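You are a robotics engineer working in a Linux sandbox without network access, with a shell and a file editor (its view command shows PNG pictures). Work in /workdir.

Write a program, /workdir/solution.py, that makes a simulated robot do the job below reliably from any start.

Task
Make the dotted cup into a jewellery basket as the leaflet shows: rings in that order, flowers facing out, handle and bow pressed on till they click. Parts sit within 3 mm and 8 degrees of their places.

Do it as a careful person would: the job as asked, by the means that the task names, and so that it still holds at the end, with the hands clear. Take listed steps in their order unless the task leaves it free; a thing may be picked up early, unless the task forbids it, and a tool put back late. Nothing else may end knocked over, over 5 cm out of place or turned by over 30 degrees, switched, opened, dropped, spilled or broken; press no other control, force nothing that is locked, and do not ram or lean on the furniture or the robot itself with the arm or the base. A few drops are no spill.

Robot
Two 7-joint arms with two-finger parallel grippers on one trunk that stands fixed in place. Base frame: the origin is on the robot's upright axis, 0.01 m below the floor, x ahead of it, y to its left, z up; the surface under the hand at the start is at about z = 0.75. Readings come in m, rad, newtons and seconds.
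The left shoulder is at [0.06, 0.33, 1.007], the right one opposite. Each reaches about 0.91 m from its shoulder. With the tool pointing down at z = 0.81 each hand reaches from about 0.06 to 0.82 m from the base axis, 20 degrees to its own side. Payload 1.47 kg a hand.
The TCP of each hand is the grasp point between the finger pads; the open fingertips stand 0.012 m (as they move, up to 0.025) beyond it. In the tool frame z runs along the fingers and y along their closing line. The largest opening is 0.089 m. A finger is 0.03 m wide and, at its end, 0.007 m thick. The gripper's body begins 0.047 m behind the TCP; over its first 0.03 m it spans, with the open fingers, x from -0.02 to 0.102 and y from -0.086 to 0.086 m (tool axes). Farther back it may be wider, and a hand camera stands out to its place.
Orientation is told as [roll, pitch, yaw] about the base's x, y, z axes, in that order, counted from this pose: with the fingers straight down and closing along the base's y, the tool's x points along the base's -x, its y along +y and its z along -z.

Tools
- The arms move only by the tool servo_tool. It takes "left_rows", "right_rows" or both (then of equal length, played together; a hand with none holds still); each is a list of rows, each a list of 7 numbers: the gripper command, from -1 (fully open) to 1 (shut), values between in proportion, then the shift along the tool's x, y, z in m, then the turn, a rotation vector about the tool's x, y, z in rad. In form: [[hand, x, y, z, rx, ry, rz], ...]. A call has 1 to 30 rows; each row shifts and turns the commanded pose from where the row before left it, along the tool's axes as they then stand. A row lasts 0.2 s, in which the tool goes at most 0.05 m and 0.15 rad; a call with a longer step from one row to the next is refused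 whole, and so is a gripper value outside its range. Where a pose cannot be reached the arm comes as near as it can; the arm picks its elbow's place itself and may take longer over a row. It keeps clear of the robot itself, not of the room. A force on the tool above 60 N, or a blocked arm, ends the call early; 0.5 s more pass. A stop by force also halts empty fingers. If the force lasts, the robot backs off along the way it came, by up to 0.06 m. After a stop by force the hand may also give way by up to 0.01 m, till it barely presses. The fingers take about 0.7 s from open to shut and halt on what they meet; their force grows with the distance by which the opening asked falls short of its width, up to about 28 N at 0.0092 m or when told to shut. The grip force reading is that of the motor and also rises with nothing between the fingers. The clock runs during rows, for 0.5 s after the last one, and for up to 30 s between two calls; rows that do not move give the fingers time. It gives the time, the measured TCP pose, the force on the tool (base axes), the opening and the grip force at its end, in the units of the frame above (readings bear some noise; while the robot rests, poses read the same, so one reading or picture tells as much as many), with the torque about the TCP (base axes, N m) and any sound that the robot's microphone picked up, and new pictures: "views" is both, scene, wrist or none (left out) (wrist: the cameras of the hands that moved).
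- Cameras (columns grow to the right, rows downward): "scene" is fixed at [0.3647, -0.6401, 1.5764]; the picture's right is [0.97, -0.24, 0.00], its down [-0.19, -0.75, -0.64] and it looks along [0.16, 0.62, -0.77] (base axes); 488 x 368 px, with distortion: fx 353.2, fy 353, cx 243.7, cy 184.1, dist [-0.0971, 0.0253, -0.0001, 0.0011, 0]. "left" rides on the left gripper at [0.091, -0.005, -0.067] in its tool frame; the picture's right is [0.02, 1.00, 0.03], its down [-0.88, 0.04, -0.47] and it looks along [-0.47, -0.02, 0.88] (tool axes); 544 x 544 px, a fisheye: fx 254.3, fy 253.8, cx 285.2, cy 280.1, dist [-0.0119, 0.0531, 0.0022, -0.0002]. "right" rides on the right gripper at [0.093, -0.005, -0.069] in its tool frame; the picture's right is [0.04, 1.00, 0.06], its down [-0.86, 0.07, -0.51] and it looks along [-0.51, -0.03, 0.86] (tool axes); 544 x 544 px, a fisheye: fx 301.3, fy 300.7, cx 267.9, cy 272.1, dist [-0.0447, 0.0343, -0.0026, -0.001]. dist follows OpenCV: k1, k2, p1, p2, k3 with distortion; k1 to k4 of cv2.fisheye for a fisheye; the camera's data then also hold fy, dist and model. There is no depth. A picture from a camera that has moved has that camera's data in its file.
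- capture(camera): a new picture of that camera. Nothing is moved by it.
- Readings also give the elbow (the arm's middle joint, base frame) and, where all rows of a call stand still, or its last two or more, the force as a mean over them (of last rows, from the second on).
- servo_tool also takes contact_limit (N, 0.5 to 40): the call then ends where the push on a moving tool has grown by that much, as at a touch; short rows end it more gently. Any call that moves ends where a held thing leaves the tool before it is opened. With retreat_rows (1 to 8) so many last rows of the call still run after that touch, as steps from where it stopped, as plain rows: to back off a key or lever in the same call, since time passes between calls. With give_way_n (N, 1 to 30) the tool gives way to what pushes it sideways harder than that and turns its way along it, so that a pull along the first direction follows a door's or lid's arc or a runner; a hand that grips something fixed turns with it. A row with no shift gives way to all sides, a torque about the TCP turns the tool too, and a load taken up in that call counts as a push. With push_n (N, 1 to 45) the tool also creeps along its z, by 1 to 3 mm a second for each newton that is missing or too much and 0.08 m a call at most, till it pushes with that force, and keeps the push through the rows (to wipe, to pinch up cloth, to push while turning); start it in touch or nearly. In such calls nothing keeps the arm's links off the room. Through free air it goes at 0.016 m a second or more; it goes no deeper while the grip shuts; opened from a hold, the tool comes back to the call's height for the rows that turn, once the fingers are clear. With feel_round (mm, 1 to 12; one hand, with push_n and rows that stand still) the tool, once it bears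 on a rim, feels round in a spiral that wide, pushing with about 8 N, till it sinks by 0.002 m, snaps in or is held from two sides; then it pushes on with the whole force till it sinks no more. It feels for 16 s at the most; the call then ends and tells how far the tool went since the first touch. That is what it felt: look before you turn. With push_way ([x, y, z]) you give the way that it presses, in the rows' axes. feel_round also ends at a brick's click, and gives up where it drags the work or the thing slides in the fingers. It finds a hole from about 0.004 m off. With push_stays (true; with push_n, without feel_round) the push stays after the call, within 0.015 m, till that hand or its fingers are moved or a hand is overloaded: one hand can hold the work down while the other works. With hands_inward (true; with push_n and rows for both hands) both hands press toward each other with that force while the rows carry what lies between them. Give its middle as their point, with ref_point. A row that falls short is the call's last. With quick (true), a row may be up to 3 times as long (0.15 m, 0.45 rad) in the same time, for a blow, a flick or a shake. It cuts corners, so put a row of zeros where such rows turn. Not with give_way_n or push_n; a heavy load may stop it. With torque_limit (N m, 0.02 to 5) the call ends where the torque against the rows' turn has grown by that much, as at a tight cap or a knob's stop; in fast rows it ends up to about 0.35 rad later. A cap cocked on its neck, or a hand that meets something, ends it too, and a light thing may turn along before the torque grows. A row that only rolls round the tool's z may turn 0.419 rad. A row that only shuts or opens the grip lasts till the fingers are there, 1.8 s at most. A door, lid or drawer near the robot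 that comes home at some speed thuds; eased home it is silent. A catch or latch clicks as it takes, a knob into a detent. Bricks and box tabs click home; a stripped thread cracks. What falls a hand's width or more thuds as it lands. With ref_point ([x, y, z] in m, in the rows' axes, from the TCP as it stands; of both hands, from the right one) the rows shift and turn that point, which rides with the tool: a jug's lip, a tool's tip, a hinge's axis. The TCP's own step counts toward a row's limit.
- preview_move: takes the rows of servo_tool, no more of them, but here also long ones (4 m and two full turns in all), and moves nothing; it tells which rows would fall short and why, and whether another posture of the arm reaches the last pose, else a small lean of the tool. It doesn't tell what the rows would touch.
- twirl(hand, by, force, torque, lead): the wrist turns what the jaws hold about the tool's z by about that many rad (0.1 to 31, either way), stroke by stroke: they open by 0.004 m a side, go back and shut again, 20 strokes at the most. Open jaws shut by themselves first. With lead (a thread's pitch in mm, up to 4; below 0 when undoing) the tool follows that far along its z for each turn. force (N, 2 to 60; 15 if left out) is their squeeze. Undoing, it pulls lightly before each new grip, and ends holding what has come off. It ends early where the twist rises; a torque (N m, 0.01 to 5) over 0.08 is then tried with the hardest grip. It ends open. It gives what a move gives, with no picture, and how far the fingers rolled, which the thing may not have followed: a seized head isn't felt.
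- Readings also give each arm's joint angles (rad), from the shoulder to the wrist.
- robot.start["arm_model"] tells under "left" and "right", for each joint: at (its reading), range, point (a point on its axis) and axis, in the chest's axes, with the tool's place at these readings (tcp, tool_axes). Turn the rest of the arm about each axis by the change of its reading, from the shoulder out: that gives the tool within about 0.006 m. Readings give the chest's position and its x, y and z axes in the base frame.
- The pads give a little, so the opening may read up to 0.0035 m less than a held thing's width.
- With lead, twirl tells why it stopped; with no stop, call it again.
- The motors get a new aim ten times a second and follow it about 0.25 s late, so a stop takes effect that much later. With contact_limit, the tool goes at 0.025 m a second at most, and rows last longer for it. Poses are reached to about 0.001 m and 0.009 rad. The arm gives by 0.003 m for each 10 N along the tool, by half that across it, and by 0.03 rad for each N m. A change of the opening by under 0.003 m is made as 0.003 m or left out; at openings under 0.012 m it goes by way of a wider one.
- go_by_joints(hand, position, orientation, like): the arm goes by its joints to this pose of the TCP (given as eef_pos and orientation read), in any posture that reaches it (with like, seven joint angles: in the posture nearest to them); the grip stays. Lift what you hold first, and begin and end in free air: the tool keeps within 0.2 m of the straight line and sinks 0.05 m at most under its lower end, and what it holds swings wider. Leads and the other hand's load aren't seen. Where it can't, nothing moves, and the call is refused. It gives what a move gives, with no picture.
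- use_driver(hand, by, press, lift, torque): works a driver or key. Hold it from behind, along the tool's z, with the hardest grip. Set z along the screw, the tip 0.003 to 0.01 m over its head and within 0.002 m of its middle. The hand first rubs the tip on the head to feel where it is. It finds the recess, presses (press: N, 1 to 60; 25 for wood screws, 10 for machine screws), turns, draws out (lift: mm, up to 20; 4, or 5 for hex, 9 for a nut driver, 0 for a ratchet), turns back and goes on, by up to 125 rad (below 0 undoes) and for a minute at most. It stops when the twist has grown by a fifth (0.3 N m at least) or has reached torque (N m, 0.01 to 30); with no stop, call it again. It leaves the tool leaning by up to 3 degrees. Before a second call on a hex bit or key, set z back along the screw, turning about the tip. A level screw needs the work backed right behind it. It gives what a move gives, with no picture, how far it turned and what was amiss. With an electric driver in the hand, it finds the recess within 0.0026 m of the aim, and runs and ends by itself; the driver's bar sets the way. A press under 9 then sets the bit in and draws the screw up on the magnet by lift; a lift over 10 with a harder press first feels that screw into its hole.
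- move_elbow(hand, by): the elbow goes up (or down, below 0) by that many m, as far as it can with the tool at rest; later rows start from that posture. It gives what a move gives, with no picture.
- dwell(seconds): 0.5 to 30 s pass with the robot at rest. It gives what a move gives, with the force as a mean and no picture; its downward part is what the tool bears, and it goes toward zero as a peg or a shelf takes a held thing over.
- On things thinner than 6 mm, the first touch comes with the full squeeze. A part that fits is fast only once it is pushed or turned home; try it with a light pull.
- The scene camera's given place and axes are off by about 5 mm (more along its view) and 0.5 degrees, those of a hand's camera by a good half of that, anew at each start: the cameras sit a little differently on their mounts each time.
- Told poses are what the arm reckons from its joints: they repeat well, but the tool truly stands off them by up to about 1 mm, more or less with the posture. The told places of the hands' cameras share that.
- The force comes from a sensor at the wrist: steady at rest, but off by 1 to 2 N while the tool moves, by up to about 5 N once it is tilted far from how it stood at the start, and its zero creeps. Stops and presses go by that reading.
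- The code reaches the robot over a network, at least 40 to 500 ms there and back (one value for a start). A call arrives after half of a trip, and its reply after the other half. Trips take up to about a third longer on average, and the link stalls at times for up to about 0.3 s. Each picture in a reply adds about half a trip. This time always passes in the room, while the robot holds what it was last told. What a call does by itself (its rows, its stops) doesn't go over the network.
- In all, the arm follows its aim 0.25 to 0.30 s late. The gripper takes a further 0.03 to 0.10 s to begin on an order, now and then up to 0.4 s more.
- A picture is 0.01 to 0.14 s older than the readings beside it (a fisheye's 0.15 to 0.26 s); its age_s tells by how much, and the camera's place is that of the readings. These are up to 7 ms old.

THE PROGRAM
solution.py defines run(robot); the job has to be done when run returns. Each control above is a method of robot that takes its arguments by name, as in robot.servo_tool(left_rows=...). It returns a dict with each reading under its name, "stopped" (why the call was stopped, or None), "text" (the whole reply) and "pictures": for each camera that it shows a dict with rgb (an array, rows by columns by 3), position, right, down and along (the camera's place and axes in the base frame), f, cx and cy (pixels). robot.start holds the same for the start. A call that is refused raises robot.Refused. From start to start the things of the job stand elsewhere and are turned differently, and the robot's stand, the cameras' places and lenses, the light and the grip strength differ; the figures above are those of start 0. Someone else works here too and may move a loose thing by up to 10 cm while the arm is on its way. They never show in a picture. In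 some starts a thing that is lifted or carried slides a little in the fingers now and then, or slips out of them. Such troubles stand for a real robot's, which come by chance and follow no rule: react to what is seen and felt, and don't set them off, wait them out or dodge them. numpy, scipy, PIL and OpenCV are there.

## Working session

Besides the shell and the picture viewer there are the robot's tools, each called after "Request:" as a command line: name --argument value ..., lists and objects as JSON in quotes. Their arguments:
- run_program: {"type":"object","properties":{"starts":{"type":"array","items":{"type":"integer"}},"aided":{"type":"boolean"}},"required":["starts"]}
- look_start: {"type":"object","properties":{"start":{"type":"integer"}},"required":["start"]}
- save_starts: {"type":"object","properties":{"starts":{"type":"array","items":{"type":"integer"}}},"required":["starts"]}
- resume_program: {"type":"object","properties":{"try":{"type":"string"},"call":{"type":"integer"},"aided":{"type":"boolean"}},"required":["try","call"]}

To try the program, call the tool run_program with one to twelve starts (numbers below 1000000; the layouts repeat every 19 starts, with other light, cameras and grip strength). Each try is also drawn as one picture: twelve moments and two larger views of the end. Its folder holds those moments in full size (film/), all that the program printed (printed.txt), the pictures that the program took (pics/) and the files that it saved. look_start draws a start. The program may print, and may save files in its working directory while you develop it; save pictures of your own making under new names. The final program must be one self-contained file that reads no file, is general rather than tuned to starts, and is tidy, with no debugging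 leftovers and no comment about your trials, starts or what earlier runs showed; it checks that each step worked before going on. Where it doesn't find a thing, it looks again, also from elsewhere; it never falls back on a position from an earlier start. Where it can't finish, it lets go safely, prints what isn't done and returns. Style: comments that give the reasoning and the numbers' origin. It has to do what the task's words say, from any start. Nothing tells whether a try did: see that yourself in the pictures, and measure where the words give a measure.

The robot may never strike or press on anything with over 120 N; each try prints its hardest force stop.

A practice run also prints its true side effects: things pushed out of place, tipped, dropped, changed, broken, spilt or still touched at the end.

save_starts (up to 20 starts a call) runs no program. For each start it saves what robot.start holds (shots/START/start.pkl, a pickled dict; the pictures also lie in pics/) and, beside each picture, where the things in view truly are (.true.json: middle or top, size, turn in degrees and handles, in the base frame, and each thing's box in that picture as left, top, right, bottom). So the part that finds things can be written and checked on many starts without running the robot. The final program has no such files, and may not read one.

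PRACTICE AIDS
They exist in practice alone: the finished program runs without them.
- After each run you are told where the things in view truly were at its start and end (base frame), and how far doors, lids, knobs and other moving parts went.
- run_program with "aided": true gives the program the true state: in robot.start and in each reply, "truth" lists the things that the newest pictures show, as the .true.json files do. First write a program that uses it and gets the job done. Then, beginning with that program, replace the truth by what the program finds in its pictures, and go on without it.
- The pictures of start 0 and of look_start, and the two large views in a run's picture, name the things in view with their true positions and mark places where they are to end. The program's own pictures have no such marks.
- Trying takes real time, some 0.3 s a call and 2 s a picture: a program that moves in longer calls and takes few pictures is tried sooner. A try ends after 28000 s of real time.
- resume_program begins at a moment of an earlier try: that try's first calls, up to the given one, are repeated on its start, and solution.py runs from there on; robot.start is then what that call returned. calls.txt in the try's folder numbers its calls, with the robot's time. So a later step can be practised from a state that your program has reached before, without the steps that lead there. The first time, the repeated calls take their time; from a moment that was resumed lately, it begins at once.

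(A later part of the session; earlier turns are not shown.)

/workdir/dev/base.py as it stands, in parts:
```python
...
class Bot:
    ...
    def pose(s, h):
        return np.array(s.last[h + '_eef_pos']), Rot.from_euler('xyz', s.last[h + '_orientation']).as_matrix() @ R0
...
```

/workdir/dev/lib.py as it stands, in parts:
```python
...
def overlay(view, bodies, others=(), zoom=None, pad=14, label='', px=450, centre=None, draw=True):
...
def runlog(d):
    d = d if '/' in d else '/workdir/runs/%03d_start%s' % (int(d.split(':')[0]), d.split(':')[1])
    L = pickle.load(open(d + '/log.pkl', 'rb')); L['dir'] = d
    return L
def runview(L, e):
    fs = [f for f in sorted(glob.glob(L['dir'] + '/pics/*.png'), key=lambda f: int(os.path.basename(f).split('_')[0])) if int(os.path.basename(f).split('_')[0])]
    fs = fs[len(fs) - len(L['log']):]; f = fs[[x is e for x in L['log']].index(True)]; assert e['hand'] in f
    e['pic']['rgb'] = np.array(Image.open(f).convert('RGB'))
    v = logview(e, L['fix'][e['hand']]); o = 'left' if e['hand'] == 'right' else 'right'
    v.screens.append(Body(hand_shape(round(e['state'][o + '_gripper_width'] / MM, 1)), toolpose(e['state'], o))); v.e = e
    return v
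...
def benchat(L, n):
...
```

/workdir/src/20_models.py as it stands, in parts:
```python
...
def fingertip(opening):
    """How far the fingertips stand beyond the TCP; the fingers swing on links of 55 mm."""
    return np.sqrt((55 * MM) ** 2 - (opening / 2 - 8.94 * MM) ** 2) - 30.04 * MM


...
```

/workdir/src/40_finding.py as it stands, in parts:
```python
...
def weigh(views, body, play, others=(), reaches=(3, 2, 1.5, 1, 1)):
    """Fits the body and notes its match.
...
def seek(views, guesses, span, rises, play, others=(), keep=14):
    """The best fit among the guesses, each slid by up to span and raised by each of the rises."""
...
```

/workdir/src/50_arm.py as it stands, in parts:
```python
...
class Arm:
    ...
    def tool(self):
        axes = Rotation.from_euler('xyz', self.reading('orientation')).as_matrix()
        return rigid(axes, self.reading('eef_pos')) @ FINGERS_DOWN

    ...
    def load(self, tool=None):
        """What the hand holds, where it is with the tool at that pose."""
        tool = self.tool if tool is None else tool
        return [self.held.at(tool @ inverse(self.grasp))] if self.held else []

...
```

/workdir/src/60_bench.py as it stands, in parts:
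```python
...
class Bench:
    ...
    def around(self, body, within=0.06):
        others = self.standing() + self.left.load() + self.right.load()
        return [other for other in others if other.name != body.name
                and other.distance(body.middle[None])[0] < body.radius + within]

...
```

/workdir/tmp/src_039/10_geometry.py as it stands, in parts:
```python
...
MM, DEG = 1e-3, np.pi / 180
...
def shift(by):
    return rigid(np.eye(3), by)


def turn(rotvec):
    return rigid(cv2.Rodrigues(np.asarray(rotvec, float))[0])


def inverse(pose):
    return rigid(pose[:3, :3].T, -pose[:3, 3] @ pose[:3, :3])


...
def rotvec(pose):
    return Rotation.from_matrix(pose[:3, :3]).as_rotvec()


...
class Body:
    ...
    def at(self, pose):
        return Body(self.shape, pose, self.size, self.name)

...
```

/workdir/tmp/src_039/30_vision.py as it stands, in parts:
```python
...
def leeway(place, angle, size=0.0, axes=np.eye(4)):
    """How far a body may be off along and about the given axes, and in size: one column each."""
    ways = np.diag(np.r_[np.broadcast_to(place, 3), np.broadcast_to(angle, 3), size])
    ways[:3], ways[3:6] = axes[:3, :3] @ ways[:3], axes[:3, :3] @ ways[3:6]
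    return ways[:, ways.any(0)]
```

```bash
cd /workdir && cat dev/e12.py && cat src/30_vision.py
```

```text
exec(open('/workdir/dev/lib.py').read())
L=runlog(sys.argv[1]); ims=[]
for n in map(int,sys.argv[2].split(',')):
    b=benchat(L,n); arm=[a for a in b.arms if a.held][0]; x=arm.load()[0]
    for e in [e for e in L['log'] if e['n']<=n][-2:]:
        ims.append(overlay(runview(L,e),[x,b.cup],pad=25,px=500,centre=[x],label='%d %s'%(e['n'],e['hand'])))
out=Image.new('RGB',(500*(len(ims)//2),1000))
for k,im in enumerate(ims): out.paste(im,(k//2*500,k%2*500))
out.save('tmp/a.png')


# ---------------------------------------------------------------- pictures

def blur(image, by):
    return cv2.GaussianBlur(image, (0, 0), by)


def shows_colour(body, normals):
    """The light comes from above: the sides of the small white parts are as dark as anything."""
    return (normals @ body.pose[2, :3] > 0.4) | (body.name not in (WHITE_PEG, BOW))


class View:
    """A picture of a hand camera (a fisheye), with the camera's pose and the picture's edges."""

    def __init__(self, picture, fix=np.eye(4), screens=()):
        told = frame(picture['along'], picture['right'], picture['position'])
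        self.pose, self.screens = told @ fix, list(screens)
        self.focal = np.array([picture['f'], picture['fy']])
        self.centre = np.array([picture['cx'], picture['cy']])
        self.lens = np.r_[np.asarray(picture['dist'])[::-1], 1]
        self.raw = np.ascontiguousarray(picture['rgb'], np.uint8)
        self.rgb = blur(self.raw, 0.6)

    @property
    def eye(self):
        return self.pose[:3, 3]

    def slopes(self):
        """The colours' slopes to the right and downward, and the level they are set against.

        All are in 32nds of a grey level, as Scharr's filter gives them, and whole to save memory.
        """
        rgb = blur(np.float32(self.raw), 0.6)
        maps = cv2.Scharr(rgb, -1, 1, 0), cv2.Scharr(rgb, -1, 0, 1), 32 * (blur(rgb, 3) + 30)
        return [np.int16(image.round()) for image in maps]

    def grain(self):
        """Which way the edges run, as cosine and sine of twice the angle; near 0 where none is."""
        right, down = (slope / np.float32(self.slopes[2]) for slope in self.slopes[:2])
        uu, vv, uv = (right ** 2).sum(2), (down ** 2).sum(2), (right * down).sum(2)
        norm = cv2.dilate(uu + vv, np.ones((5, 5))) + 0.03 ** 2
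        return blur(np.dstack([(uu - vv) / norm, 2 * uv / norm]), 0.8)

    def bustle(self):
        """How strongly edges cross nearby: high on small things, low on wood grain and long edges."""
        right, down = (slope / np.float32(self.slopes[2]) for slope in self.slopes[:2])
        uu, vv, uv = (blur(a.sum(2), 3) for a in (right ** 2, down ** 2, right * down))
        weaker = (uu + vv - np.hypot(uu - vv, 2 * uv)) / 2
        return np.sqrt(np.maximum(weaker - np.median(weaker), 0))

    def tinge(self, colour, pixels):
        return np.log(self.sample(self.rgb, pixels) + 12.0) @ TINGES[colour]

    def project(self, points):
        q = carry(inverse(self.pose), points)
        across = np.hypot(q[..., 0], q[..., 1]) + 1e-12
        angle = np.minimum(np.arctan2(across, q[..., 2]), 1.5)
        stretch = angle * np.polyval(self.lens, angle ** 2) / across
        return q[..., :2] * stretch[..., None] * self.focal + self.centre

    def rays(self, pixels):
        flat = (np.asarray(pixels, float) - self.centre) / self.focal
        angles = np.linspace(0, 1.5, 300)
        angle = np.interp(np.linalg.norm(flat, axis=-1, keepdims=True),
                          angles * np.polyval(self.lens, angles ** 2), angles)
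        return np.concatenate([unit(flat) * np.sin(angle), np.cos(angle)], -1) @ self.pose[:3, :3].T

    def inside(self, pixels, rim=4):
        """Within the frame and within the lens's circle, whose radius is 0.59 of the frame."""
        side = self.raw.shape[0]
        off = np.abs(pixels - side / 2)
        return (off.max(-1) < side / 2 - rim) & (np.linalg.norm(off, axis=-1) < 0.56 * side - rim)

    @staticmethod
    def sample(image, pixels):
        grid = np.asarray(pixels, np.float32)
        out = grid if not grid.size else cv2.remap(image, grid.reshape(len(grid), -1, 2), None, cv2.INTER_LINEAR)
        return out.reshape(grid.shape[:-1] + image.shape[2:])

    def clear(self, points, body, others):
        """Which of the body's points can be seen."""
        seen = self.inside(self.project(points))
        for other in dict.fromkeys([body, *others, *self.screens]):
            margin = -0.15 * MM if other is body else 0.3 * MM
            seen[seen] = ~other.hides(points[seen], self.eye, margin)
        return seen

    def unexplained(self, bodies):
        """A mask of the picture without the hands and these bodies."""
        mask = self.inside(np.indices(self.raw.shape[:2]).T).astype(np.float32, 'C')
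        for body in [*bodies, *self.screens]:
            for piece in body.shape.pieces:
                corners = body.outward(piece.corners)
                if piece.colour != 'board' and ((corners - self.eye) @ self.pose[:3, 2]).max() > 0.03:
                    cv2.fillConvexPoly(mask, cv2.convexHull(self.project(corners).astype(np.int32)), 0)
        return cv2.erode(mask, np.ones((7, 7)))

    def outline(self, body, others=()):
        """The body's visible edges: points, pixels, outward normals, lengths in pixels, tinges."""
        edges = body.shape.edges
        facing = np.einsum('nkd,nd->nk', edges[:, 2:4], body.inward(self.eye) - edges[:, 0]) > 0
        rim = facing[:, 0] != facing[:, 1]
        keep = np.nonzero(rim | (facing[:, 0] & body.shape.sharp))[0]
        keep = keep[self.clear(body.outward(edges[keep, 0]), body, others)]
        edges, rim = edges[keep], rim[keep]
        points = body.outward(edges[:, 0])
        pixels = self.project(points)
        along = self.project(body.outward(edges[:, 0] + edges[:, 1])) - pixels
        out = self.project(body.outward(edges[:, 0] + edges[:, 4] * 0.1 * MM)) - pixels
        normals = unit(along)[:, ::-1] * (1, -1)
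        normals *= np.sign((normals * out).sum(1, keepdims=True))
        # A crease between two faces in view often shows faintly or not at all: it counts half.
        lengths = np.linalg.norm(along, axis=1) * np.where(rim, 1, 0.5)
        faces = np.where(facing[keep, :1], edges[:, 2], edges[:, 3])
        return points, pixels, normals, lengths, edges[:, 5] * (rim & shows_colour(body, faces))[:, None]

    def nearest_edges(self, pixels, normals, tinges, reach):
        """How far along each normal the likeliest edge of the picture lies, and how clear it is."""
        steps = np.arange(-np.ceil(2 * reach) - 1, np.ceil(2 * reach) + 1.1, 0.5)
        line = pixels[:, None] + steps[:, None] * normals[:, None]
        level = self.sample(self.slopes[2], pixels)[:, None]
        right, down = (self.sample(slope, line) / level for slope in self.slopes[:2])
        u, v = normals.T[..., None, None]
        across, along = right * u + down * v, right * v - down * u
        slope = np.sqrt(np.maximum((across ** 2).sum(2) - 2 * (along ** 2).sum(2), 0))
        before, at, after = slope[:, :-4], slope[:, 2:-2], slope[:, 4:]
        peak = (at >= slope[:, 1:-3]) & (at > slope[:, 3:-1]) & (at > before) & (at > after)
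        wrong_way = (across[:, 2:-2] * tinges[:, None]).sum(2) > 0
        clearness = peak * at ** 2 / (at ** 2 + 0.03 ** 2) * np.where(wrong_way, 0.1, 1)
        best = (clearness * at ** 0.3 * np.exp(-0.5 * (steps[2:-2] / reach) ** 2)).argmax(1)
        before, at, after, clearness = (a[np.arange(len(best)), best]
                                        for a in (before, at, after, clearness))
        bend = np.maximum(2 * at - before - after, 1e-6)
        return steps[best + 2] + np.clip((after - before) / (2 * bend), -0.5, 0.5), clearness


def fit(views, loose, fixed=(), slack=0.3 * MM, mount=None, reaches=(4, 3, 2, 1.5, 1, 1)):
    """Moves bodies till their edges lie on those of the pictures; gives each one's matched share.

    loose maps each body to the ways in which it may be off (see leeway). Each picture may have
    been taken about slack away from its told place, as the arm stands off its readings. With
    mount, a leeway in the camera's axes, the camera is moved on its bracket as well, and the
    hand's own fingers serve as landmarks.
    """
    bodies = list(loose)
    ways = list(loose.values()) + [leeway(slack, 0)] * len(views)
    ways.append(leeway(0, 0) if mount is None else mount)
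    ends = np.cumsum([0] + [way.shape[1] for way in ways])
    # Each way as a map from all the unknowns, which are in units of their expected spread.
    ways = [np.pad(way, ((0, 0), (a, ends[-1] - b))) for way, a, b in zip(ways, ends, ends[1:])]
    body_ways, view_ways, mount_way = dict(zip(bodies, ways)), ways[len(bodies):-1], ways[-1]
    total, shares = np.zeros(ends[-1]), np.zeros(len(bodies) + 1)
    for reach in reaches:
        found = []
        for view, view_way in zip(views, view_ways):
            for number, body in enumerate(bodies + ([] if mount is None else view.screens[:1])):
                points, pixels, normals, length, tinges = view.outline(body, bodies + list(fixed))
                if not len(points):
                    continue
                moved = view.project(points[:, None] + 1e-5 * np.eye(3)) - pixels[:, None]
                pull = np.einsum('nkd,nd->nk', moved, normals) / 1e-5
                axes, arm = view.pose[:3, :3], points - body.middle
                rows = -pull @ view_way[:3]
                rows -= np.c_[pull @ axes, np.cross(points - view.eye, pull) @ axes] @ mount_way[:6]
                if body in loose:
                    rows += np.c_[pull, np.cross(arm, pull), (arm * pull).sum(1)] @ body_ways[body]
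                found.append((rows, *view.nearest_edges(pixels, normals, tinges, reach), length,
                              np.full(len(rows), number)))
        if not found:
            break
        rows, gaps, clearness, lengths, owners = (np.concatenate(a) for a in zip(*found))
        step = np.zeros(len(total))
        for _ in range(4):
            # Each 8 px of edge is taken as one reading good to half a pixel; strays fade out.
            trust = clearness * lengths / 2 * (reach / (reach ** 2 + (gaps - rows @ step) ** 2)) ** 2
            step = np.linalg.solve((rows.T * trust) @ rows + np.eye(len(total)),
                                   rows.T @ (trust * gaps) - total)
        total += step
        for body, way in body_ways.items():
            by, middle = way @ step, body.middle
            body.pose, body.size = turn(by[3:6]) @ body.pose, body.size * (1 + by[6])
            body.pose = shift(middle + by[:3] - body.middle) @ body.pose
        by = mount_way @ step
        for view, way in zip(views, view_ways):
            view.pose = shift(way[:3] @ step) @ view.pose @ shift(by[:3]) @ turn(by[3:6])
        matched = clearness * lengths * np.exp(-0.5 * (gaps - rows @ step) ** 2)
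        shares = (np.bincount(owners, matched, len(shares))
                  / (np.bincount(owners, lengths, len(shares)) + 5))
    for view, way in zip(views, view_ways):
        view.off = way[:3] @ total
        view.pose = shift(-view.off) @ view.pose
    return shares


def leeway(place, angle, size=0.0, axes=np.eye(4)):
    """How far a body may be off along and about the given axes, and in size: one column each."""
    ways = np.diag(np.r_[np.broadcast_to(place, 3), np.broadcast_to(angle, 3), size])
    ways[:3], ways[3:6] = axes[:3, :3] @ ways[:3], axes[:3, :3] @ ways[3:6]
    return ways[:, ways.any(0)]
```

```bash
cd /workdir && cat dev/spy.py dev/full.py dev/lib.py dev/build.sh; grep -n -E "bow" runs/045_start361/notes.txt | head -60
```

```text
# ======== development only: records what the program saw
import pickle, time, traceback, sys
NOTES = []
def NOTE(*a):
    NOTES.append('%d: ' % Spy.me.n + ' '.join(str(np.round(x, 2)) if isinstance(x, (float, np.ndarray, np.floating)) else str(x) for x in a))
class Spy:
    def __init__(self, robot):
        self._r = robot; self.start = robot.start; self.Refused = robot.Refused; Spy.me = self; self.bench = None
        self.log = []; self.calls = []; self.truth = {}; self.state = robot.start; self.note(robot.start); self.tag = ''; self.n = 0; self.beliefs = []
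    def note(self, rep):
        for t in rep.get('truth') or []:
            if isinstance(t, dict): self.truth[t['name']] = t
    def believe(self):
        b = self.bench
        if b:
            try: self.beliefs.append((self.n, {x.name: (x.pose, x.size, x.match) for x in b.standing() + b.left.load() + b.right.load() if x.name}, b.table, freeze(b)))
            except KeyError: pass
    def __getattr__(self, name):
        def call(**kw):
            self.believe(); self.n += 1
            f = sys._getframe(1); st = []
            while f and f.f_code.co_name != 'run': st.append(f.f_code.co_name); f = f.f_back
            where = '/'.join(x for x in st[::-1] if x[0] != '<' and x not in ('call', 'view'))
            try: rep = getattr(self._r, name)(**kw); self.note(rep)
            except self.Refused as e:
                self.n -= 1; NOTE('REFUSED', where, name, str(e), {k: np.round(v, 2).tolist() for k, v in kw.items() if k in ('like', 'position')}); raise
            if name == 'capture':
                pic = dict(rep['pictures'][kw['camera']]); pic['rgb'] = None
                self.log.append(dict(tag=self.tag, where=where, n=self.n, hand=kw['camera'], pic=pic, state={k: v for k, v in self.state.items() if k not in ('pictures', 'truth')}, truth=dict(self.truth)))
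            elif name != 'preview_move':
                self.state = rep; self.calls.append((self.n, self.tag, where, name, kw, {k: v for k, v in rep.items() if k not in ('pictures', 'truth')}))
            return rep
        return call
    def dump(self, **extra):
        self.believe(); open('notes.txt', 'w').write('\n'.join(NOTES) + '\n')
        pickle.dump(dict(log=self.log, calls=self.calls, beliefs=self.beliefs, **extra), open('log.pkl', 'wb'))

def freeze(b):
    body = lambda x: x and (x.name, x.pose, x.size, x.match)
    return dict(things={k: body(x) for k, x in b.things.items()}, seated=dict(b.seated), table=b.table, size=b.size, heaps=[h.shape.corners for h in b.heaps],
                arms={a.name: dict(aim=a.aim, command=a.command, held=body(a.held), grasp=a.grasp, width=a.width, fix=a.fix) for a in b.arms})
def thaw(b, S):
    def body(t):
        if t: x = Body(SHAPES[t[0]], t[1], t[2], t[0]); x.match = t[3]; return x
    b.things = {k: body(t) for k, t in S['things'].items()}; b.seated = dict(S['seated']); b.table, b.size = S['table'], S['size']; b.surveys = 1
    b.heaps = [Body(Shape([Piece(c / MM)], gap=0.02), np.eye(4)) for c in S['heaps']]
    for a in b.arms:
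        a.__dict__.update(S['arms'][a.name]); a.held = body(a.held); a.finger_views = [None]
    if CUP in b.things: b.cup.shape = b.shape_of(CUP)
    for a in b.arms:
        if a.held: a.held.shape = b.shape_of(a.held.name, ALOFT)
    return b
def restore(robot):
    import base64
    n, S, state = pickle.loads(base64.b64decode(STATE))
    pics = {h: robot.capture(camera=h)['pictures'][h] for h in ('left', 'right')}
    spy = Spy(robot); spy.start = spy.state = dict(state, pictures=pics); spy.n = n + 2
    spy.bench = thaw(Bench(spy), S)
    return spy, spy.bench
def session(robot, body):
    if 'STATE' in globals(): spy, b = restore(robot)
    else: spy = Spy(robot); b = spy.bench = Bench(spy)
    try: body(b)
    except Exception: traceback.print_exc(limit=-3)
    print(spy.state['time'], spy.n, round(time.process_time()))
    spy.dump(fix={a.name: a.fix for a in b.arms})
def TAG(t): Spy.me.tag = t
final_run = run
def run(robot):
    spy = Spy(robot); init = Bench.__init__
    def hook(self, r): init(self, r); spy.bench = self
    Bench.__init__ = hook
    try: final_run(spy)
    except Exception: traceback.print_exc(limit=-3)
    Bench.__init__ = init
    spy.dump(fix={a.name: a.fix for a in spy.bench.arms})
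import os; os.environ["OMP_NUM_THREADS"]=os.environ["OPENBLAS_NUM_THREADS"]="1"
import glob, sys, json, pickle, time
for _f in sorted(glob.glob('/workdir/src/[0-9]*.py')):
    exec(compile(open(_f).read().replace('    return shares\n', '    fit.last = dict(locals()); return shares\n').replace('        found = []\n', '        found = []; fit.seen = []\n').replace('                found.append((rows,', '                fit.seen.append((body, body.inward(points), pull @ body.pose[:3, :3] * body.size, view)); found.append((rows,'), _f, 'exec'))
from PIL import Image, ImageDraw
sys.path.insert(0, '/workdir/dev')
from cam import load, tile, plane
np.set_printoptions(precision=4, suppress=True, linewidth=170)
def overlay(view, bodies, others=(), zoom=None, pad=14, label='', px=450, centre=None, draw=True):
    uvs = []
    for b in bodies:
        o = view.outline(b, [x for x in list(bodies) + list(others) if x is not b])
        uvs.append(o[1])
    allp = np.vstack([view.project(b.outward(b.shape.corners)) for b in (centre or bodies)])
    allp = np.clip(allp, 0, 543)
    lo, hi = allp.min(0) - pad, allp.max(0) + pad
    c = (lo + hi) / 2; half = max(hi - lo) / 2
    z = px / (2 * half)
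    M = np.array([[z, 0, px / 2 - z * c[0]], [0, z, px / 2 - z * c[1]]])
    im = cv2.warpAffine(view.raw, M, (px, px), flags=cv2.INTER_CUBIC)
    im = Image.fromarray(im); d = ImageDraw.Draw(im)
    if draw:
        for uv, col in zip(uvs, itertools.cycle([(0, 255, 0), (255, 0, 255), (0, 255, 255), (0, 0, 255)])):
            for u, v in uv @ M[:, :2].T + M[:, 2]:
                d.rectangle([round(u), round(v), round(u) + (px > 300), round(v) + (px > 300)], fill=col)
    d.text((3, 3), label, fill=(0, 255, 0))
    return im
R0=np.diag([-1.,1,-1])
def toolpose(st,h): return rigid(Rotation.from_euler('xyz',st[h+'_orientation']).as_matrix()@R0,st[h+'_eef_pos'])
def logview(e,fix=np.eye(4)):
    h=e['hand']
    return View(e['pic'],fix,[Body(hand_shape(round(e['state'][h+'_gripper_width']/MM,1)),toolpose(e['state'],h))])
def show(T): return '%s mm %s deg'%(np.round(T[:3,3]*1000,2),np.round(rotvec(T)/DEG,2))

from scipy.spatial import cKDTree
def refine(theta, cases, free=None, rounds=5, sigma=1.0, reaches=(2, 1.5, 1)):
    """cases: dict(views, loose, build={body: fn(theta)}, kw). Joint least squares over the model's numbers."""
    keys = list(free or theta); t0 = dict(theta)
    for it in range(rounds):
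        H = np.eye(len(keys)) / sigma ** 2; g = np.array([(t0[k] - theta[k]) / sigma ** 2 for k in keys]); sc = []; rms = []
        cache = {}
        def shape(fn, k):
            if (fn, k) not in cache:
                th = dict(theta)
                if k: th[k] += 0.05
                sh = fn(th); e = sh.edges
                cache[fn, k] = sh, cKDTree(np.c_[e[:, 0], e[:, 4] * 0.02])
            return cache[fn, k]
        for c in cases:
            for b, fn in c['build'].items(): b.shape = shape(fn, None)[0]
            sc.append(fit(c['views'], c['loose'], reaches=reaches, **c.get('kw', {})).max())
            L = fit.last; J = []
            for body, pts, pull, view in fit.seen:
                j = np.zeros((len(pts), len(keys)))
                if body in c['build']:
                    e0 = body.shape.edges; e0 = e0[cKDTree(e0[:, 0]).query(pts)[1]]
                    for i, k in enumerate(keys):
                        sh, tree = shape(c['build'][body], k)
                        e = sh.edges[tree.query(np.c_[e0[:, 0], e0[:, 4] * 0.02])[1]]
                        d = e[:, 0] - e0[:, 0]; t = unit(e[:, 1]); d -= t * (d * t).sum(1, keepdims=True)
                        d[np.linalg.norm(d, axis=1) > 0.25 * MM] = 0
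                        j[:, i] = (d * pull).sum(1) / 0.05
                J.append(j)
            J = np.vstack(J); A = L['rows']; w = L['trust']; r = L['gaps'] - A @ L['step']
            K = np.linalg.solve((A.T * w) @ A + np.eye(A.shape[1]), (A.T * w) @ J)
            H += (J.T * w) @ J - ((J.T * w) @ A) @ K; g += J.T @ (w * r); rms.append(np.sqrt((w * r * r).sum() / w.sum()))
        d = np.linalg.solve(H, g)
        for k, x in zip(keys, d): theta[k] += float(np.clip(x, -0.7, 0.7))
    print('share %.3f rms %.3f' % (np.mean(sc), np.mean(rms)), ', '.join('%s=%.2f(%.2f)' % (k, theta[k], s) for k, s in zip(keys, np.sqrt(np.diag(np.linalg.inv(H))))))
    return theta
def picview(f, fix, w=88.8):
    import os
    pic = load(f); h = 'left' if 'left' in os.path.basename(f) else 'right'
    s = int(f.split('_start')[1].split('/')[0]); st = pickle.load(open(f'/workdir/shots/{s}/start.pkl', 'rb'))
    mount = inverse(toolpose(st, h)) @ View(st['pictures'][h]).pose
    return View(pic, fix, [Body(hand_shape(w), View(pic).pose @ inverse(mount))])

RUNS = {int(d.split('start')[1]): d for d in sorted(glob.glob('/workdir/runs/01[01]_start*'))}
def loadrun(d):
    d = RUNS.get(d, d); L = pickle.load(open(d + '/log.pkl', 'rb'))
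    for e in L['log']: e['pic']['rgb'] = cv2.imdecode(e['pic']['rgb'], 1)
    return L
def views_of(L, *tags):
    out = []
    for e in L['log']:
        if e['tag'] in tags:
            v = logview(e, L['fix'][e['hand']]); v.e = e; out.append(v)
    return out
TRUE = {CUP: 'basket body', POST: 'ring post', HANDLE: 'arched handle', BOW: 'white bow', WHITE_PEG: WHITE_PEG, YELLOW_PEG: YELLOW_PEG,
        'gold ring': 'wide gold ring', 'silver ring': 'wide silver ring', 'red stone ring': 'red stone ring', 'blue stone ring': 'blue stone ring'}
def loadfixed(s):
    L = loadrun(s); L['fix'] = pickle.load(open('/workdir/tmp/fixes.pkl', 'rb'))[s]
    t = [e for e in L['log'] if e['tag'] == 'survey'][-1]['truth']; L['truth'] = t
    L['table'] = t['basket body']['foot_top_z'][0]; L['size'] = t['trim board']['size'][1] / 0.26
    return L
def pmap(f, xs):
    import multiprocessing as mp
    cv2.setNumThreads(1)
    with mp.get_context('fork').Pool(2) as p: return p.map(f, xs, 1)
def truebody(n, t, size, table):
    b = Body(SHAPES[n], turn(Z * t['yaw'] * DEG) @ turn(X * t['tilt'] * DEG) @ turn(Z * np.pi * (n in (*PEGS, BOW))), 1 if n == LEAFLET else size, n)
    b.pose = shift(np.r_[t['centre'][:2], max(t['foot_top_z'][0], table)] - np.r_[b.middle[:2], b.bottom]) @ b.pose
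    return b
def fakebench(s):
    L = loadfixed(s)
    class R: start = pickle.load(open('/workdir/shots/0/start.pkl', 'rb'))
    b = Bench(R); b.readings = dict(R.start, **[e for e in L['log'] if e['tag'] == 'home'][-1]['state']); b.table, b.size = L['table'], L['size']
    for n, m in {**TRUE, LEAFLET: 'jewellery basket leaflet', RING_BOARD: RING_BOARD, TRIM_BOARD: TRIM_BOARD}.items():
        b.things[n] = truebody(n, L['truth'][m], b.size, b.table)
    for n in (POST, BOW, *PEGS, *RINGS):
        x = b.things[n]; h = x.bottom - b.table
        if abs(L['truth'][TRUE[n]]['tilt'] - 99) > 3: x.pose = shift(Z * (min(np.array([0, 5, 13]) * MM * b.size, key=lambda k: abs(k - h)) - h)) @ x.pose
        else: x.pose = shift(Z * 0.003) @ x.pose
    for x in b.things.values(): x.match = 1
    return b
def setarm(b, a, q):
    T = a.forward(q)[0]; b.readings[a.name + '_joint angles'] = q; b.readings[a.name + '_eef_pos'] = T[:3, 3]
    b.readings[a.name + '_orientation'] = Rotation.from_matrix((T @ FINGERS_DOWN)[:3, :3]).as_euler('xyz')
def runlog(d):
    d = d if '/' in d else '/workdir/runs/%03d_start%s' % (int(d.split(':')[0]), d.split(':')[1])
    L = pickle.load(open(d + '/log.pkl', 'rb')); L['dir'] = d
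    return L
def runview(L, e):
    fs = [f for f in sorted(glob.glob(L['dir'] + '/pics/*.png'), key=lambda f: int(os.path.basename(f).split('_')[0])) if int(os.path.basename(f).split('_')[0])]
    fs = fs[len(fs) - len(L['log']):]; f = fs[[x is e for x in L['log']].index(True)]; assert e['hand'] in f
    e['pic']['rgb'] = np.array(Image.open(f).convert('RGB'))
    v = logview(e, L['fix'][e['hand']]); o = 'left' if e['hand'] == 'right' else 'right'
    v.screens.append(Body(hand_shape(round(e['state'][o + '_gripper_width'] / MM, 1)), toolpose(e['state'], o))); v.e = e
    return v
def belief(L, n):
    b = [x for x in L['beliefs'] if x[0] >= n][0]
    return {k: Body(SHAPES[k], p, s, k) for k, (p, s, m) in b[1].items()}
def benchat(L, n):
    class R: start = pickle.load(open('/workdir/shots/0/start.pkl', 'rb'))
    b = Bench(R); b.readings = dict(R.start, **[c for c in L['calls'] if c[0] <= n][-1][5]); B = belief(L, n)
    S = [x for x in L['beliefs'] if x[0] >= n][0]
    if len(S) > 3: return thaw(b, S[3])
    b.table = [x for x in L['beliefs'] if x[0] >= n][0][2]; b.size = [x for k, x in B.items() if k != LEAFLET][0].size; b.things = dict(B)
    for a in b.arms:
        a.aim = a.tool; a.fix = L['fix'][a.name]
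        for k, x in B.items():
            if a.opening < 0.05 and k not in (LEAFLET, *BOARDS) and x.distance(carry(a.tool, [Z * 0.018]))[0] < 0.012 and b.readings[a.name + '_finger_force'] > 8:
                a.held, a.grasp, a.width = b.things.pop(k), inverse(x.pose) @ a.tool, a.opening; a.command = 1; break
    for k, x in list(b.things.items()):
        if k != CUP and CUP in b.things and np.linalg.norm((x.middle - b.cup.middle)[:2]) < 0.05: b.seated[k] = inverse(b.cup.pose) @ b.things.pop(k).pose
    return b
exec(open('/workdir/dev/spy.py').read())
def NOTE(*a): print(*[np.round(x, 2) if isinstance(x, (float, np.ndarray, np.floating)) else x for x in a])
def dry(b):
    """Lets the bench run moves without a robot."""
    def call(control, **kw):
        if control == 'go_by_joints':
            a = getattr(b, kw['hand']); setarm(b, a, np.array(kw['like'])); print('J', a.name, np.round(kw['position'], 3), np.round(a.tool[:3, 2], 2))
        if control == 'servo_tool':
            a = b.left if 'left_rows' in kw else b.right; T = a.aim
            for r in kw[a.name + '_rows']: T = T @ shift(r[1:4]) @ turn(r[4:])
            if not a.held: b.readings[a.name + '_gripper_width'] = (1 - r[0]) / 2 * WIDEST
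            setarm(b, a, a.postures(T, 0.0)[0])
        return dict(stopped=None, text='')
    b.call = call; return b
#!/bin/bash
cd /workdir; cat src/[0-9]*.py "$@" > solution.py; python3 -m py_compile solution.py && wc -l solution.py
13:67: locate bow 0.67 [ 0.72 -0.32  0.76]
176:703: inspect bow 0.71 [ 0.72 -0.32  0.76]
177:707: take bow 0.7 False [-0.17  0.11  0.07]
178:711: take bow 0.66 False [0.16 0.1  0.23]
179:718: load bow 0.59 [ 0.27 -0.35 -0.85] 0.0
180:723: load bow 0.53 [-0.73 -0.45  0.2 ] 0.0
181:743: inspect bow 0.63 [ 0.4  -0.22  0.76]
182:748: take bow 0.62 False [ 0.14 -0.15 -0.14]
183:752: take bow 0.71 False [ 0.24 -0.17 -0.37]
184:759: load bow 0.59 [-1.85 -0.93  2.77] 0.0
189:768: load bow 0.57 [ 0.2   0.31 -1.03] 0.0
190:768: align bow [ -1.59  -0.19 -15.78] 0.43
195:772: load bow 0.6 [ 0.44 -0.16 -0.58] 0.0
196:772: align bow [-0.28 -0.03 -0.  ] 0.06
197:774: insert bow 7.43 False
198:775: SETBACK the bow did not go home
203:785: load bow 0.57 [ 0.32  0.02 -0.29] 0.0
204:785: align bow [ -0.71  -0.15 -14.72] 0.06
209:789: load bow 0.59 [ 0.17  0.13 -0.18] 0.0
210:789: align bow [-0.02  0.29 -0.08] 0.06
211:791: insert bow 7.03 False
212:792: SETBACK the bow did not go home
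213:801: load bow 0.55 [ 0.23 -0.23  0.95] 0.0
214:818: inspect bow 0.63 [ 0.4  -0.22  0.75]
215:824: take bow 0.68 False [-0.1  -0.28 -0.1 ]
216:828: take bow 0.68 False [-0.13 -0.53 -0.25]
217:835: load bow 0.67 [-0.6  -0.51  0.4 ] 0.0
222:844: load bow 0.63 [ 0.77 -0.09 -1.63] 0.0
223:844: align bow [ -0.69  -0.31 -15.39] 0.1
228:848: load bow 0.6 [ 0.45  0.05 -0.63] 0.0
229:848: align bow [-0.15 -0.04 -0.15] 0.02
230:850: insert bow 1.38 False
237:888: sits bow 0.72 [ 1.24  0.43 -0.07]
```

```bash
cd /workdir && cat src/40_finding.py | sed -n 1,110p
```

```text
# ---------------------------------------------------------------- finding things in pictures

# How each thing may rest: which way is down in its own axes, and after how many degrees of turn
# about the vertical it looks the same again (0: it is round).
RESTS = {CUP: [(-Z, 180)], POST: [(-Z, 0), (X + 0.53 * Z, 360)], HANDLE: [(-Z, 180), (Y, 360)],
         BOW: [(Y, 360), (-Z, 180), (Z, 180), (X, 360)],
         **dict.fromkeys(RINGS, [(-Z, 0), (X, 180), (X - 0.5 * Z, 360)]),
         **dict.fromkeys(PEGS, [(down, 360) for down in (Y, -Z, -Y, Z, X - Y, -X - Y)])}
COLOURS = {POST: 'blue', HANDLE: 'red', BOW: 'white', WHITE_PEG: 'white', YELLOW_PEG: 'yellow'}
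CELL = 3 * MM
GROUND = np.dstack(np.mgrid[0.21:1:CELL, -0.85:0.7:CELL, :1])  # the table top, as far as the arms reach


def laid(name, spot, size, down, yaw):
    """The thing with its middle over the spot and its lowest point at that level."""
    body = Body(SHAPES[name], turn(Z * yaw * DEG) @ inverse(frame(-down, X if abs(down[0]) < 0.9 else Z)), size, name)
    return body.at(shift(spot - np.r_[body.middle[:2], body.bottom]) @ body.pose)


def resting(name, spot, size):
    """The thing in all its resting poses, turned in steps that move its far end by 4 mm."""
    return [laid(name, spot, size, down, yaw) for down, period in RESTS[name]
            for yaw in np.linspace(0, period, int(period * DEG * SHAPES[name].radius / (4 * MM)) + 1, False)]


def colour_contrast(views, body, others):
    """How well the body's coloured parts stand out in that colour from all around: -1 to 1."""
    colour, skin, contrasts = COLOURS[body.name], body.shape.skin, []
    points = body.outward(skin[(body.shape.colours == colour) & shows_colour(body, skin[:, 1]), 0])
    for view in views:
        own = view.project(points[view.clear(points, body, others)])
        if len(own) > 10:
            gap = 1 + 1.5 * MM * view.focal[0] / np.linalg.norm(body.middle - view.eye)
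            around = (own[:, None] + circle(2 * gap, 0, count=6)[:, :2]).reshape(-1, 2)
            around = around[cKDTree(own).query(around)[0] > gap]
            on, off = view.tinge(colour, own), view.tinge(colour, around)
            contrasts.append(np.tanh((on[:, None] - off) / 0.2).mean())
    return np.mean(contrasts) if contrasts else 0


def weigh(views, body, play, others=(), reaches=(3, 2, 1.5, 1, 1)):
    """Fits the body and notes its match.

    That is the share of its edges that are seen, less if its colour is off or it would be sunk
    in other bodies. A thing in plain view gets 0.6 to 0.9, a chance likeness seldom over 0.5.
    """
    body.match = fit(views, {body: play}, others, 0.5 * MM, reaches=reaches)[0]
    if body.name in COLOURS and COLOURS[body.name] in body.shape.colours:
        body.match -= 0.5 * max(0.5 - colour_contrast(views, body, others), 0)
    core = body.outward(body.shape.core)
    if np.any([other.distance(core) < 0 for other in others if other.name], 0).mean() > 0.5:
        body.match -= 0.4
    return body.match


def seek(views, guesses, span, rises, play, others=(), keep=14):
    """The best fit among the guesses, each slid by up to span and raised by each of the rises."""
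    pixel = min(np.linalg.norm(guesses[0].middle - view.eye) / view.focal[0] for view in views)
    steps = np.linspace(-span, span, int(span / pixel) + 1)
    offsets = np.array(list(itertools.product(steps, steps, rises, [1])), np.float32)
    ranked = []
    for guess in guesses:
        score, length = np.zeros(len(offsets)), 20
        for view in views:
            points, pixels, normals, lengths, _ = view.outline(guess)
            if len(points):
                moves = (view.project(points + MM * np.eye(3)[:, None]) - pixels) / MM
                slid = offsets @ np.vstack([moves, pixels[None]]).reshape(4, -1).astype(np.float32)
                grain = view.sample(view.grain, slid.reshape(len(offsets), -1, 2))
                u, v = normals.T
                wanted = np.c_[u * u - v * v, 2 * u * v] * lengths[:, None]
                score += grain.reshape(len(offsets), -1) @ wanted.ravel().astype(np.float32)
                length += lengths.sum()
        slid = guess.at(shift(offsets[score.argmax(), :3]) @ guess.pose)
        ranked.append((-score.max() / length ** 0.7, slid))
    best = [body for _, body in sorted(ranked, key=COST)[:keep]]
    return max(best, key=lambda body: weigh(views, body, play, others))


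def nearest(views, point, count=3):
    """The nearest views that show this point."""
    showing = [view for view in views if view.inside(view.project(point), 25)
               and not any(hand.hides(point[None], view.eye, 3 * MM) for hand in view.screens)]
    return sorted(showing or views, key=lambda view: np.linalg.norm(view.eye - point))[:count]


class Chart:
    """Where on the table the views show something besides the known bodies."""

    def __init__(self, views, table, known):
        self.ground, total, weights = GROUND + Z * table, 0, 0.1
        points = self.ground + Z * 12 * MM
        for view in views:
            pixels = view.project(points)
            weight = (0.3 / np.maximum(np.linalg.norm(points - view.eye, axis=2), 0.25)) ** 4
            weight *= view.sample(view.unexplained(known), pixels)
            total, weights = total + weight * view.sample(view.bustle, pixels), weights + weight
        self.cells = (total / weights).astype(np.float32)

    def spots(self, radius, count):
        """The likeliest places for a thing of this radius."""
        cells = blur(self.cells, radius / 2.5 / CELL) - blur(self.cells, (radius + 0.02) / CELL)
        tops = (cells == cv2.dilate(cells, np.ones((5, 5)))) & (cells > 0.004)
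        return list(self.ground[tops][np.argsort(-cells[tops])[:count]])

    def poses(self, marks, count=12):
        """The likeliest poses for a thing that shows at these places in its own frame."""
        poses = [shift(spot) @ turn(Z * yaw * DEG) @ shift(-mark) for spot in self.spots(0.012, 25)
```

```bash
cd /workdir && cat > dev/e13.py <<'EOF'
exec(open('/workdir/dev/lib.py').read())
L=runlog(sys.argv[1]); ims=[]
for n in map(int,sys.argv[2].split(',')):
    b=benchat(L,n); arm=[a for a in b.arms if a.held][0]; x=arm.load()[0]
    es=[e for e in L['log'] if e['n']<=n][-2:]; views=[runview(L,e) for e in es]
    pivot, others = arm.tool @ shift(Z * (fingertip(arm.opening) - 5 * MM)), b.around(x)
    def rep(tag,y):
        print(n,tag,'%.2f'%y.match,[round(float(weigh([v],y.at(y.pose),leeway(1e-6,0),others,(1,))),2) for v in views],np.round((y.middle-x.middle)@arm.tool[:3,:3]/MM,2),np.round(rotvec(inverse(arm.tool)@y.pose@inverse(x.pose)@arm.tool)/DEG,1), 'low end', np.round((y.pose-x.pose)[:3,3]@x.pose[:3,:3]/MM,2))
    y=x.at(x.pose); weigh(views,y,leeway((2 * MM, 0.5 * MM, 2 * MM), 0, axes=pivot), others); rep('same',y)
    g=seek(views,[x.at(x.pose)],7*MM,np.linspace(-7,7,15)*MM,leeway((2 * MM, 0.5 * MM, 2 * MM), 0, axes=pivot),others,keep=4); rep('slid',g)
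    turns = [x.at(pivot @ turn(Y * angle) @ inverse(pivot) @ x.pose) for angle in np.arange(-0.6, 0.6, 1.5 * MM / x.radius)]
    t=seek(views,turns,7*MM,np.linspace(-7,7,15)*MM,leeway((2 * MM, 0.5 * MM, 2 * MM), (2 * DEG, 5 * DEG, 2 * DEG), axes=pivot),others,keep=4); rep('turn',t)
    t2=seek(views,turns,7*MM,np.linspace(-7,7,15)*MM,leeway((2 * MM, 0.5 * MM, 2 * MM), (2 * DEG, 5 * DEG, 2 * DEG), axes=pivot),others,keep=24); rep('turn24',t2)
    for v,e in zip(views,es): ims.append(overlay(v,[t2,b.cup],pad=25,px=500,centre=[x],label='%d %s'%(e['n'],e['hand'])))
out=Image.new('RGB',(500*(len(ims)//2),1000))
for k,im in enumerate(ims): out.paste(im,(k//2*500,k%2*500))
out.save('tmp/a.png')
EOF
python3 dev/e13.py 45:361 772,789,848
```

```text
772 same 0.60 [0.64, 0.36] [ 0.26 -0.03 -0.21] [0. 0. 0.] low end [ 0.03 -0.3  -0.14]
772 slid 0.59 [0.71, 0.38] [ 2.48  0.01 -1.57] [0. 0. 0.] low end [-0.   -2.49 -1.57]
772 turn 0.64 [0.56, 0.41] [ 1.36 -0.11 -1.66] [ 0.1 -0.5 -0.3] low end [ 0.16 -1.99 -0.52]
772 turn24 0.64 [0.56, 0.41] [ 1.36 -0.11 -1.66] [ 0.1 -0.5 -0.3] low end [ 0.16 -1.99 -0.52]
789 same 0.58 [0.54, 0.33] [ 0.28  0.04 -0.3 ] [ 0. -0. -0.] low end [-0.04 -0.39 -0.12]
789 slid 0.58 [0.7, 0.35] [ 2.47  0.11 -1.23] [ 0. -0. -0.] low end [-0.1  -2.17 -1.7 ]
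789 turn 0.60 [0.72, 0.37] [ 2.4   0.16 -1.17] [-0.4 -0.2 -1. ] low end [-0.02 -2.05 -1.66]
789 turn24 0.61 [0.66, 0.37] [ 1.79  0.17 -1.34] [-0.6  0.1 -0.9] low end [-0.06 -2.   -1.05]
848 same 0.60 [0.58, 0.43] [ 0.36  0.1  -0.36] [-0.  0.  0.] low end [-0.1  -0.51  0.01]
848 slid 0.60 [0.58, 0.43] [ 0.36  0.1  -0.36] [-0.  0.  0.] low end [-0.1  -0.51  0.01]
848 turn 0.63 [0.55, 0.45] [ 0.43  0.2  -0.23] [-1.3  2.8 -0.5] low end [-0.32 -1.   -0.11]
848 turn24 0.63 [0.55, 0.45] [ 0.43  0.2  -0.23] [-1.3  2.8 -0.5] low end [-0.32 -1.   -0.11]
```

View /workdir/tmp/a.png

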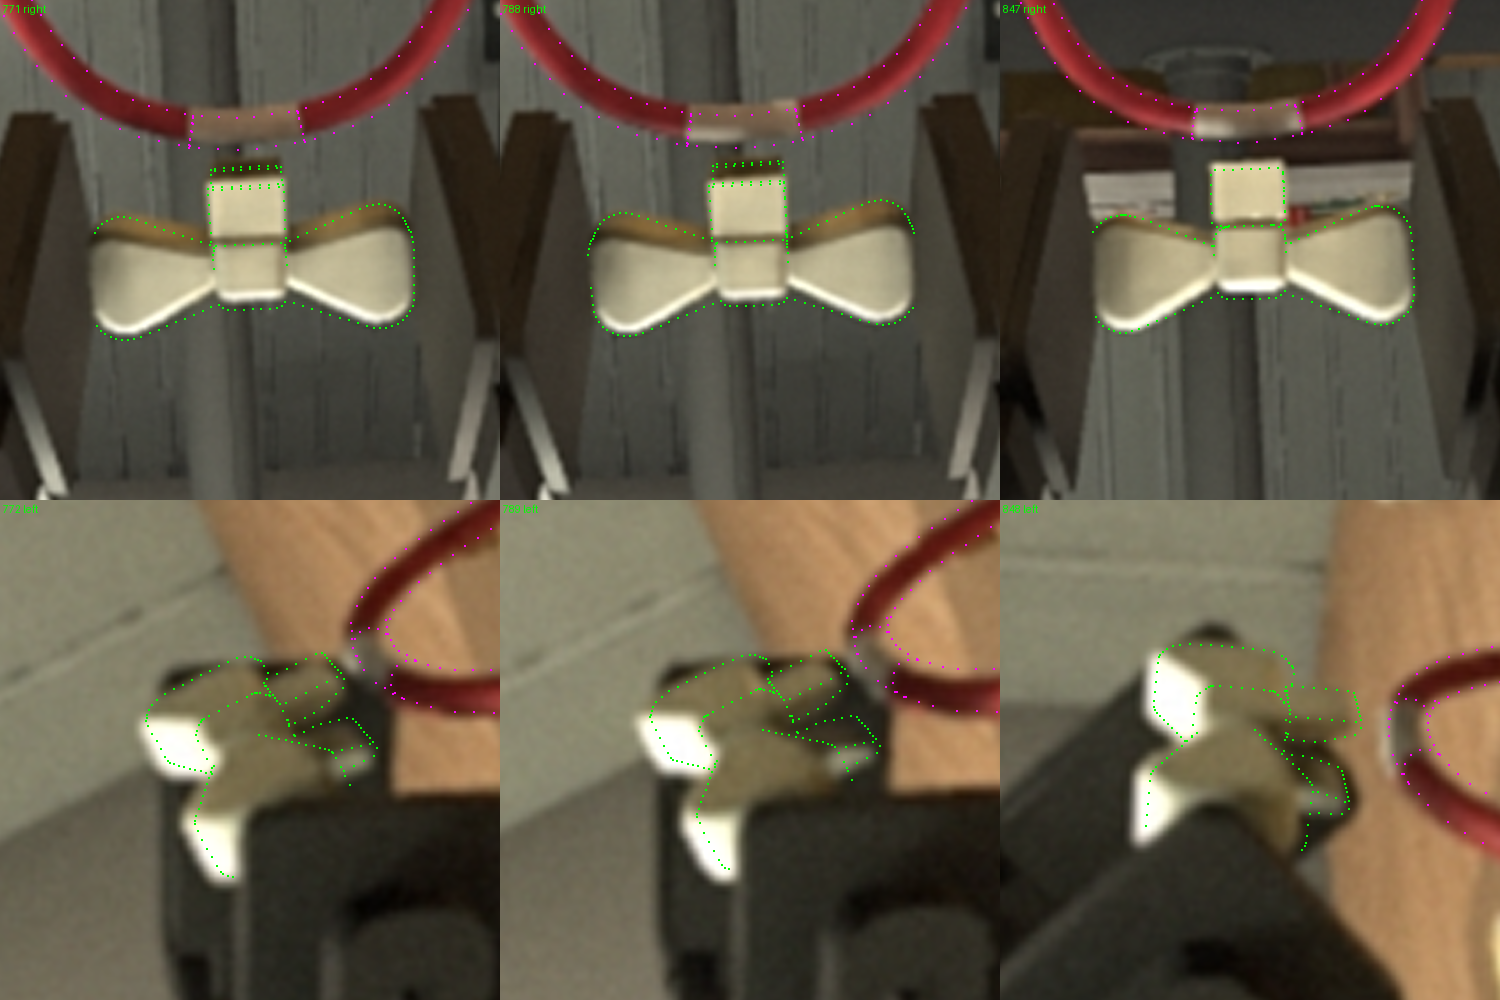

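```bash
cd /workdir && for r in 029 031 033 035 045; do for d in runs/${r}_start*; do echo -n "$(basename $d): "; grep -E "insert (bow|handle)" $d/notes.txt | awk '{printf "%s %s; ", $3, $4}'; echo; done; done; sed -n 1,200p src/20_models.py | grep -n -i -E "bow|clip|knot" 
```

```text
029_start308: handle 2.08; bow 1.36; 
029_start309: handle 1.41; bow 1.51; 
029_start310: 
029_start311: handle 1.31; bow 0.93; 
029_start312: handle 0.03; bow 0.96; 
029_start313: handle 0.29; bow 1.04; 
029_start314: 
029_start315: handle 1.55; bow 1.01; 
029_start316: handle 0.62; bow 0.7; 
029_start317: handle 1.47; bow 0.82; 
029_start318: handle 0.54; bow 1.07; 
029_start319: handle 1.43; bow 1.05; 
031_start310: handle 1.78; bow 0.9; 
031_start314: handle 1.45; bow 1.15; 
031_start320: handle 1.51; bow 0.77; 
031_start321: 
031_start322: handle 1.36; bow 0.85; 
031_start323: handle 1.79; bow 1.09; 
031_start324: handle 1.59; bow -0.36; 
031_start325: 
031_start326: handle 0.37; bow 0.08; 
031_start327: handle 2.23; bow 1.06; 
031_start328: handle 1.42; bow 1.14; 
031_start329: handle 1.97; bow 0.93; 
033_start321: handle 1.95; bow 1.24; 
033_start330: handle 0.4; bow 0.76; 
033_start331: handle 1.72; bow 1.46; 
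033_start332: handle 1.51; bow 1.32; 
033_start333: 
033_start334: handle 0.88; bow 0.71; 
033_start335: handle 0.42; bow 0.42; 
033_start336: handle 2.26; bow 0.92; 
033_start337: handle 1.48; bow 1.33; 
033_start338: handle 1.63; bow 0.96; bow 0.92; bow 0.61; bow 0.77; bow 0.78; bow 0.93; bow 1.06; bow 1.27; 
033_start339: handle 0.53; bow 0.65; 
033_start340: handle 1.31; bow 0.99; 
035_start333: 
035_start338: handle 1.31; bow 1.07; 
035_start344: handle 0.53; bow 1.49; 
035_start345: handle 1.47; bow 1.31; 
035_start346: handle 0.61; bow 1.18; 
035_start347: handle 1.59; bow 1.34; 
035_start348: handle 0.46; bow 0.97; 
035_start349: handle 1.74; bow 1.37; 
035_start352: handle 0.23; bow 1.28; 
035_start356: handle 0.72; bow 0.39; 
035_start357: handle 1.54; bow 0.9; 
035_start358: handle 0.72; bow 1.02; 
045_start361: handle 1.15; bow 7.43; bow 7.03; bow 1.38; 
045_start362: handle 0.87; bow 1.55; 
045_start363: handle 1.59; bow 1.21; 
045_start364: handle 0.4; bow 0.17; 
045_start365: handle -0.1; bow 1.13; 
045_start366: handle 0.57; bow 1.34; 
045_start367: handle 0.28; bow 1.43; 
045_start368: handle 1.83; bow 1.28; 
045_start369: handle 0.47; bow 1.36; 
045_start370: handle 0.18; bow -0.08; 
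045_start371: handle 0.66; bow 1.12; 
045_start372: handle 1.49; bow 0.89; 
12:ROD_RADIUS, HANDLE_HEIGHT, CLIP_DEPTH = 2.35, 88.1, 5.5  # the last two up to the rod's middle
13:KNOT_HEIGHT, BOARD_HEIGHT, STUD_HEIGHT = 18.3, 5.0, 13.0
96:def bow_shape(colour):
97:    """The origin is in the mouth of the clip."""
99:    knot = slab([(x, z, 2) for x in (-3, 3) for z in (10, KNOT_HEIGHT - 2)], -5.2, 5.2, 1.2, 16)
100:    return Shape([Piece(corners, colour) for corners in (wing, wing * (-1, 1, 1), knot)]
152:CUP, POST, HANDLE, BOW, LEAFLET, BRINK = 'cup', 'ring post', 'handle', 'bow', 'leaflet', 'brink'
156:SHAPES = {CUP: cup_shape(), POST: post_shape(), HANDLE: handle_shape(), BOW: bow_shape('white'),
164:ALOFT = {**SHAPES, BOW: bow_shape(''), **dict.fromkeys(PEGS, peg_shape(''))}grep: runs/029_start310/notes.txt: No such file or directory
grep: runs/029_start314/notes.txt: No such file or directory
```

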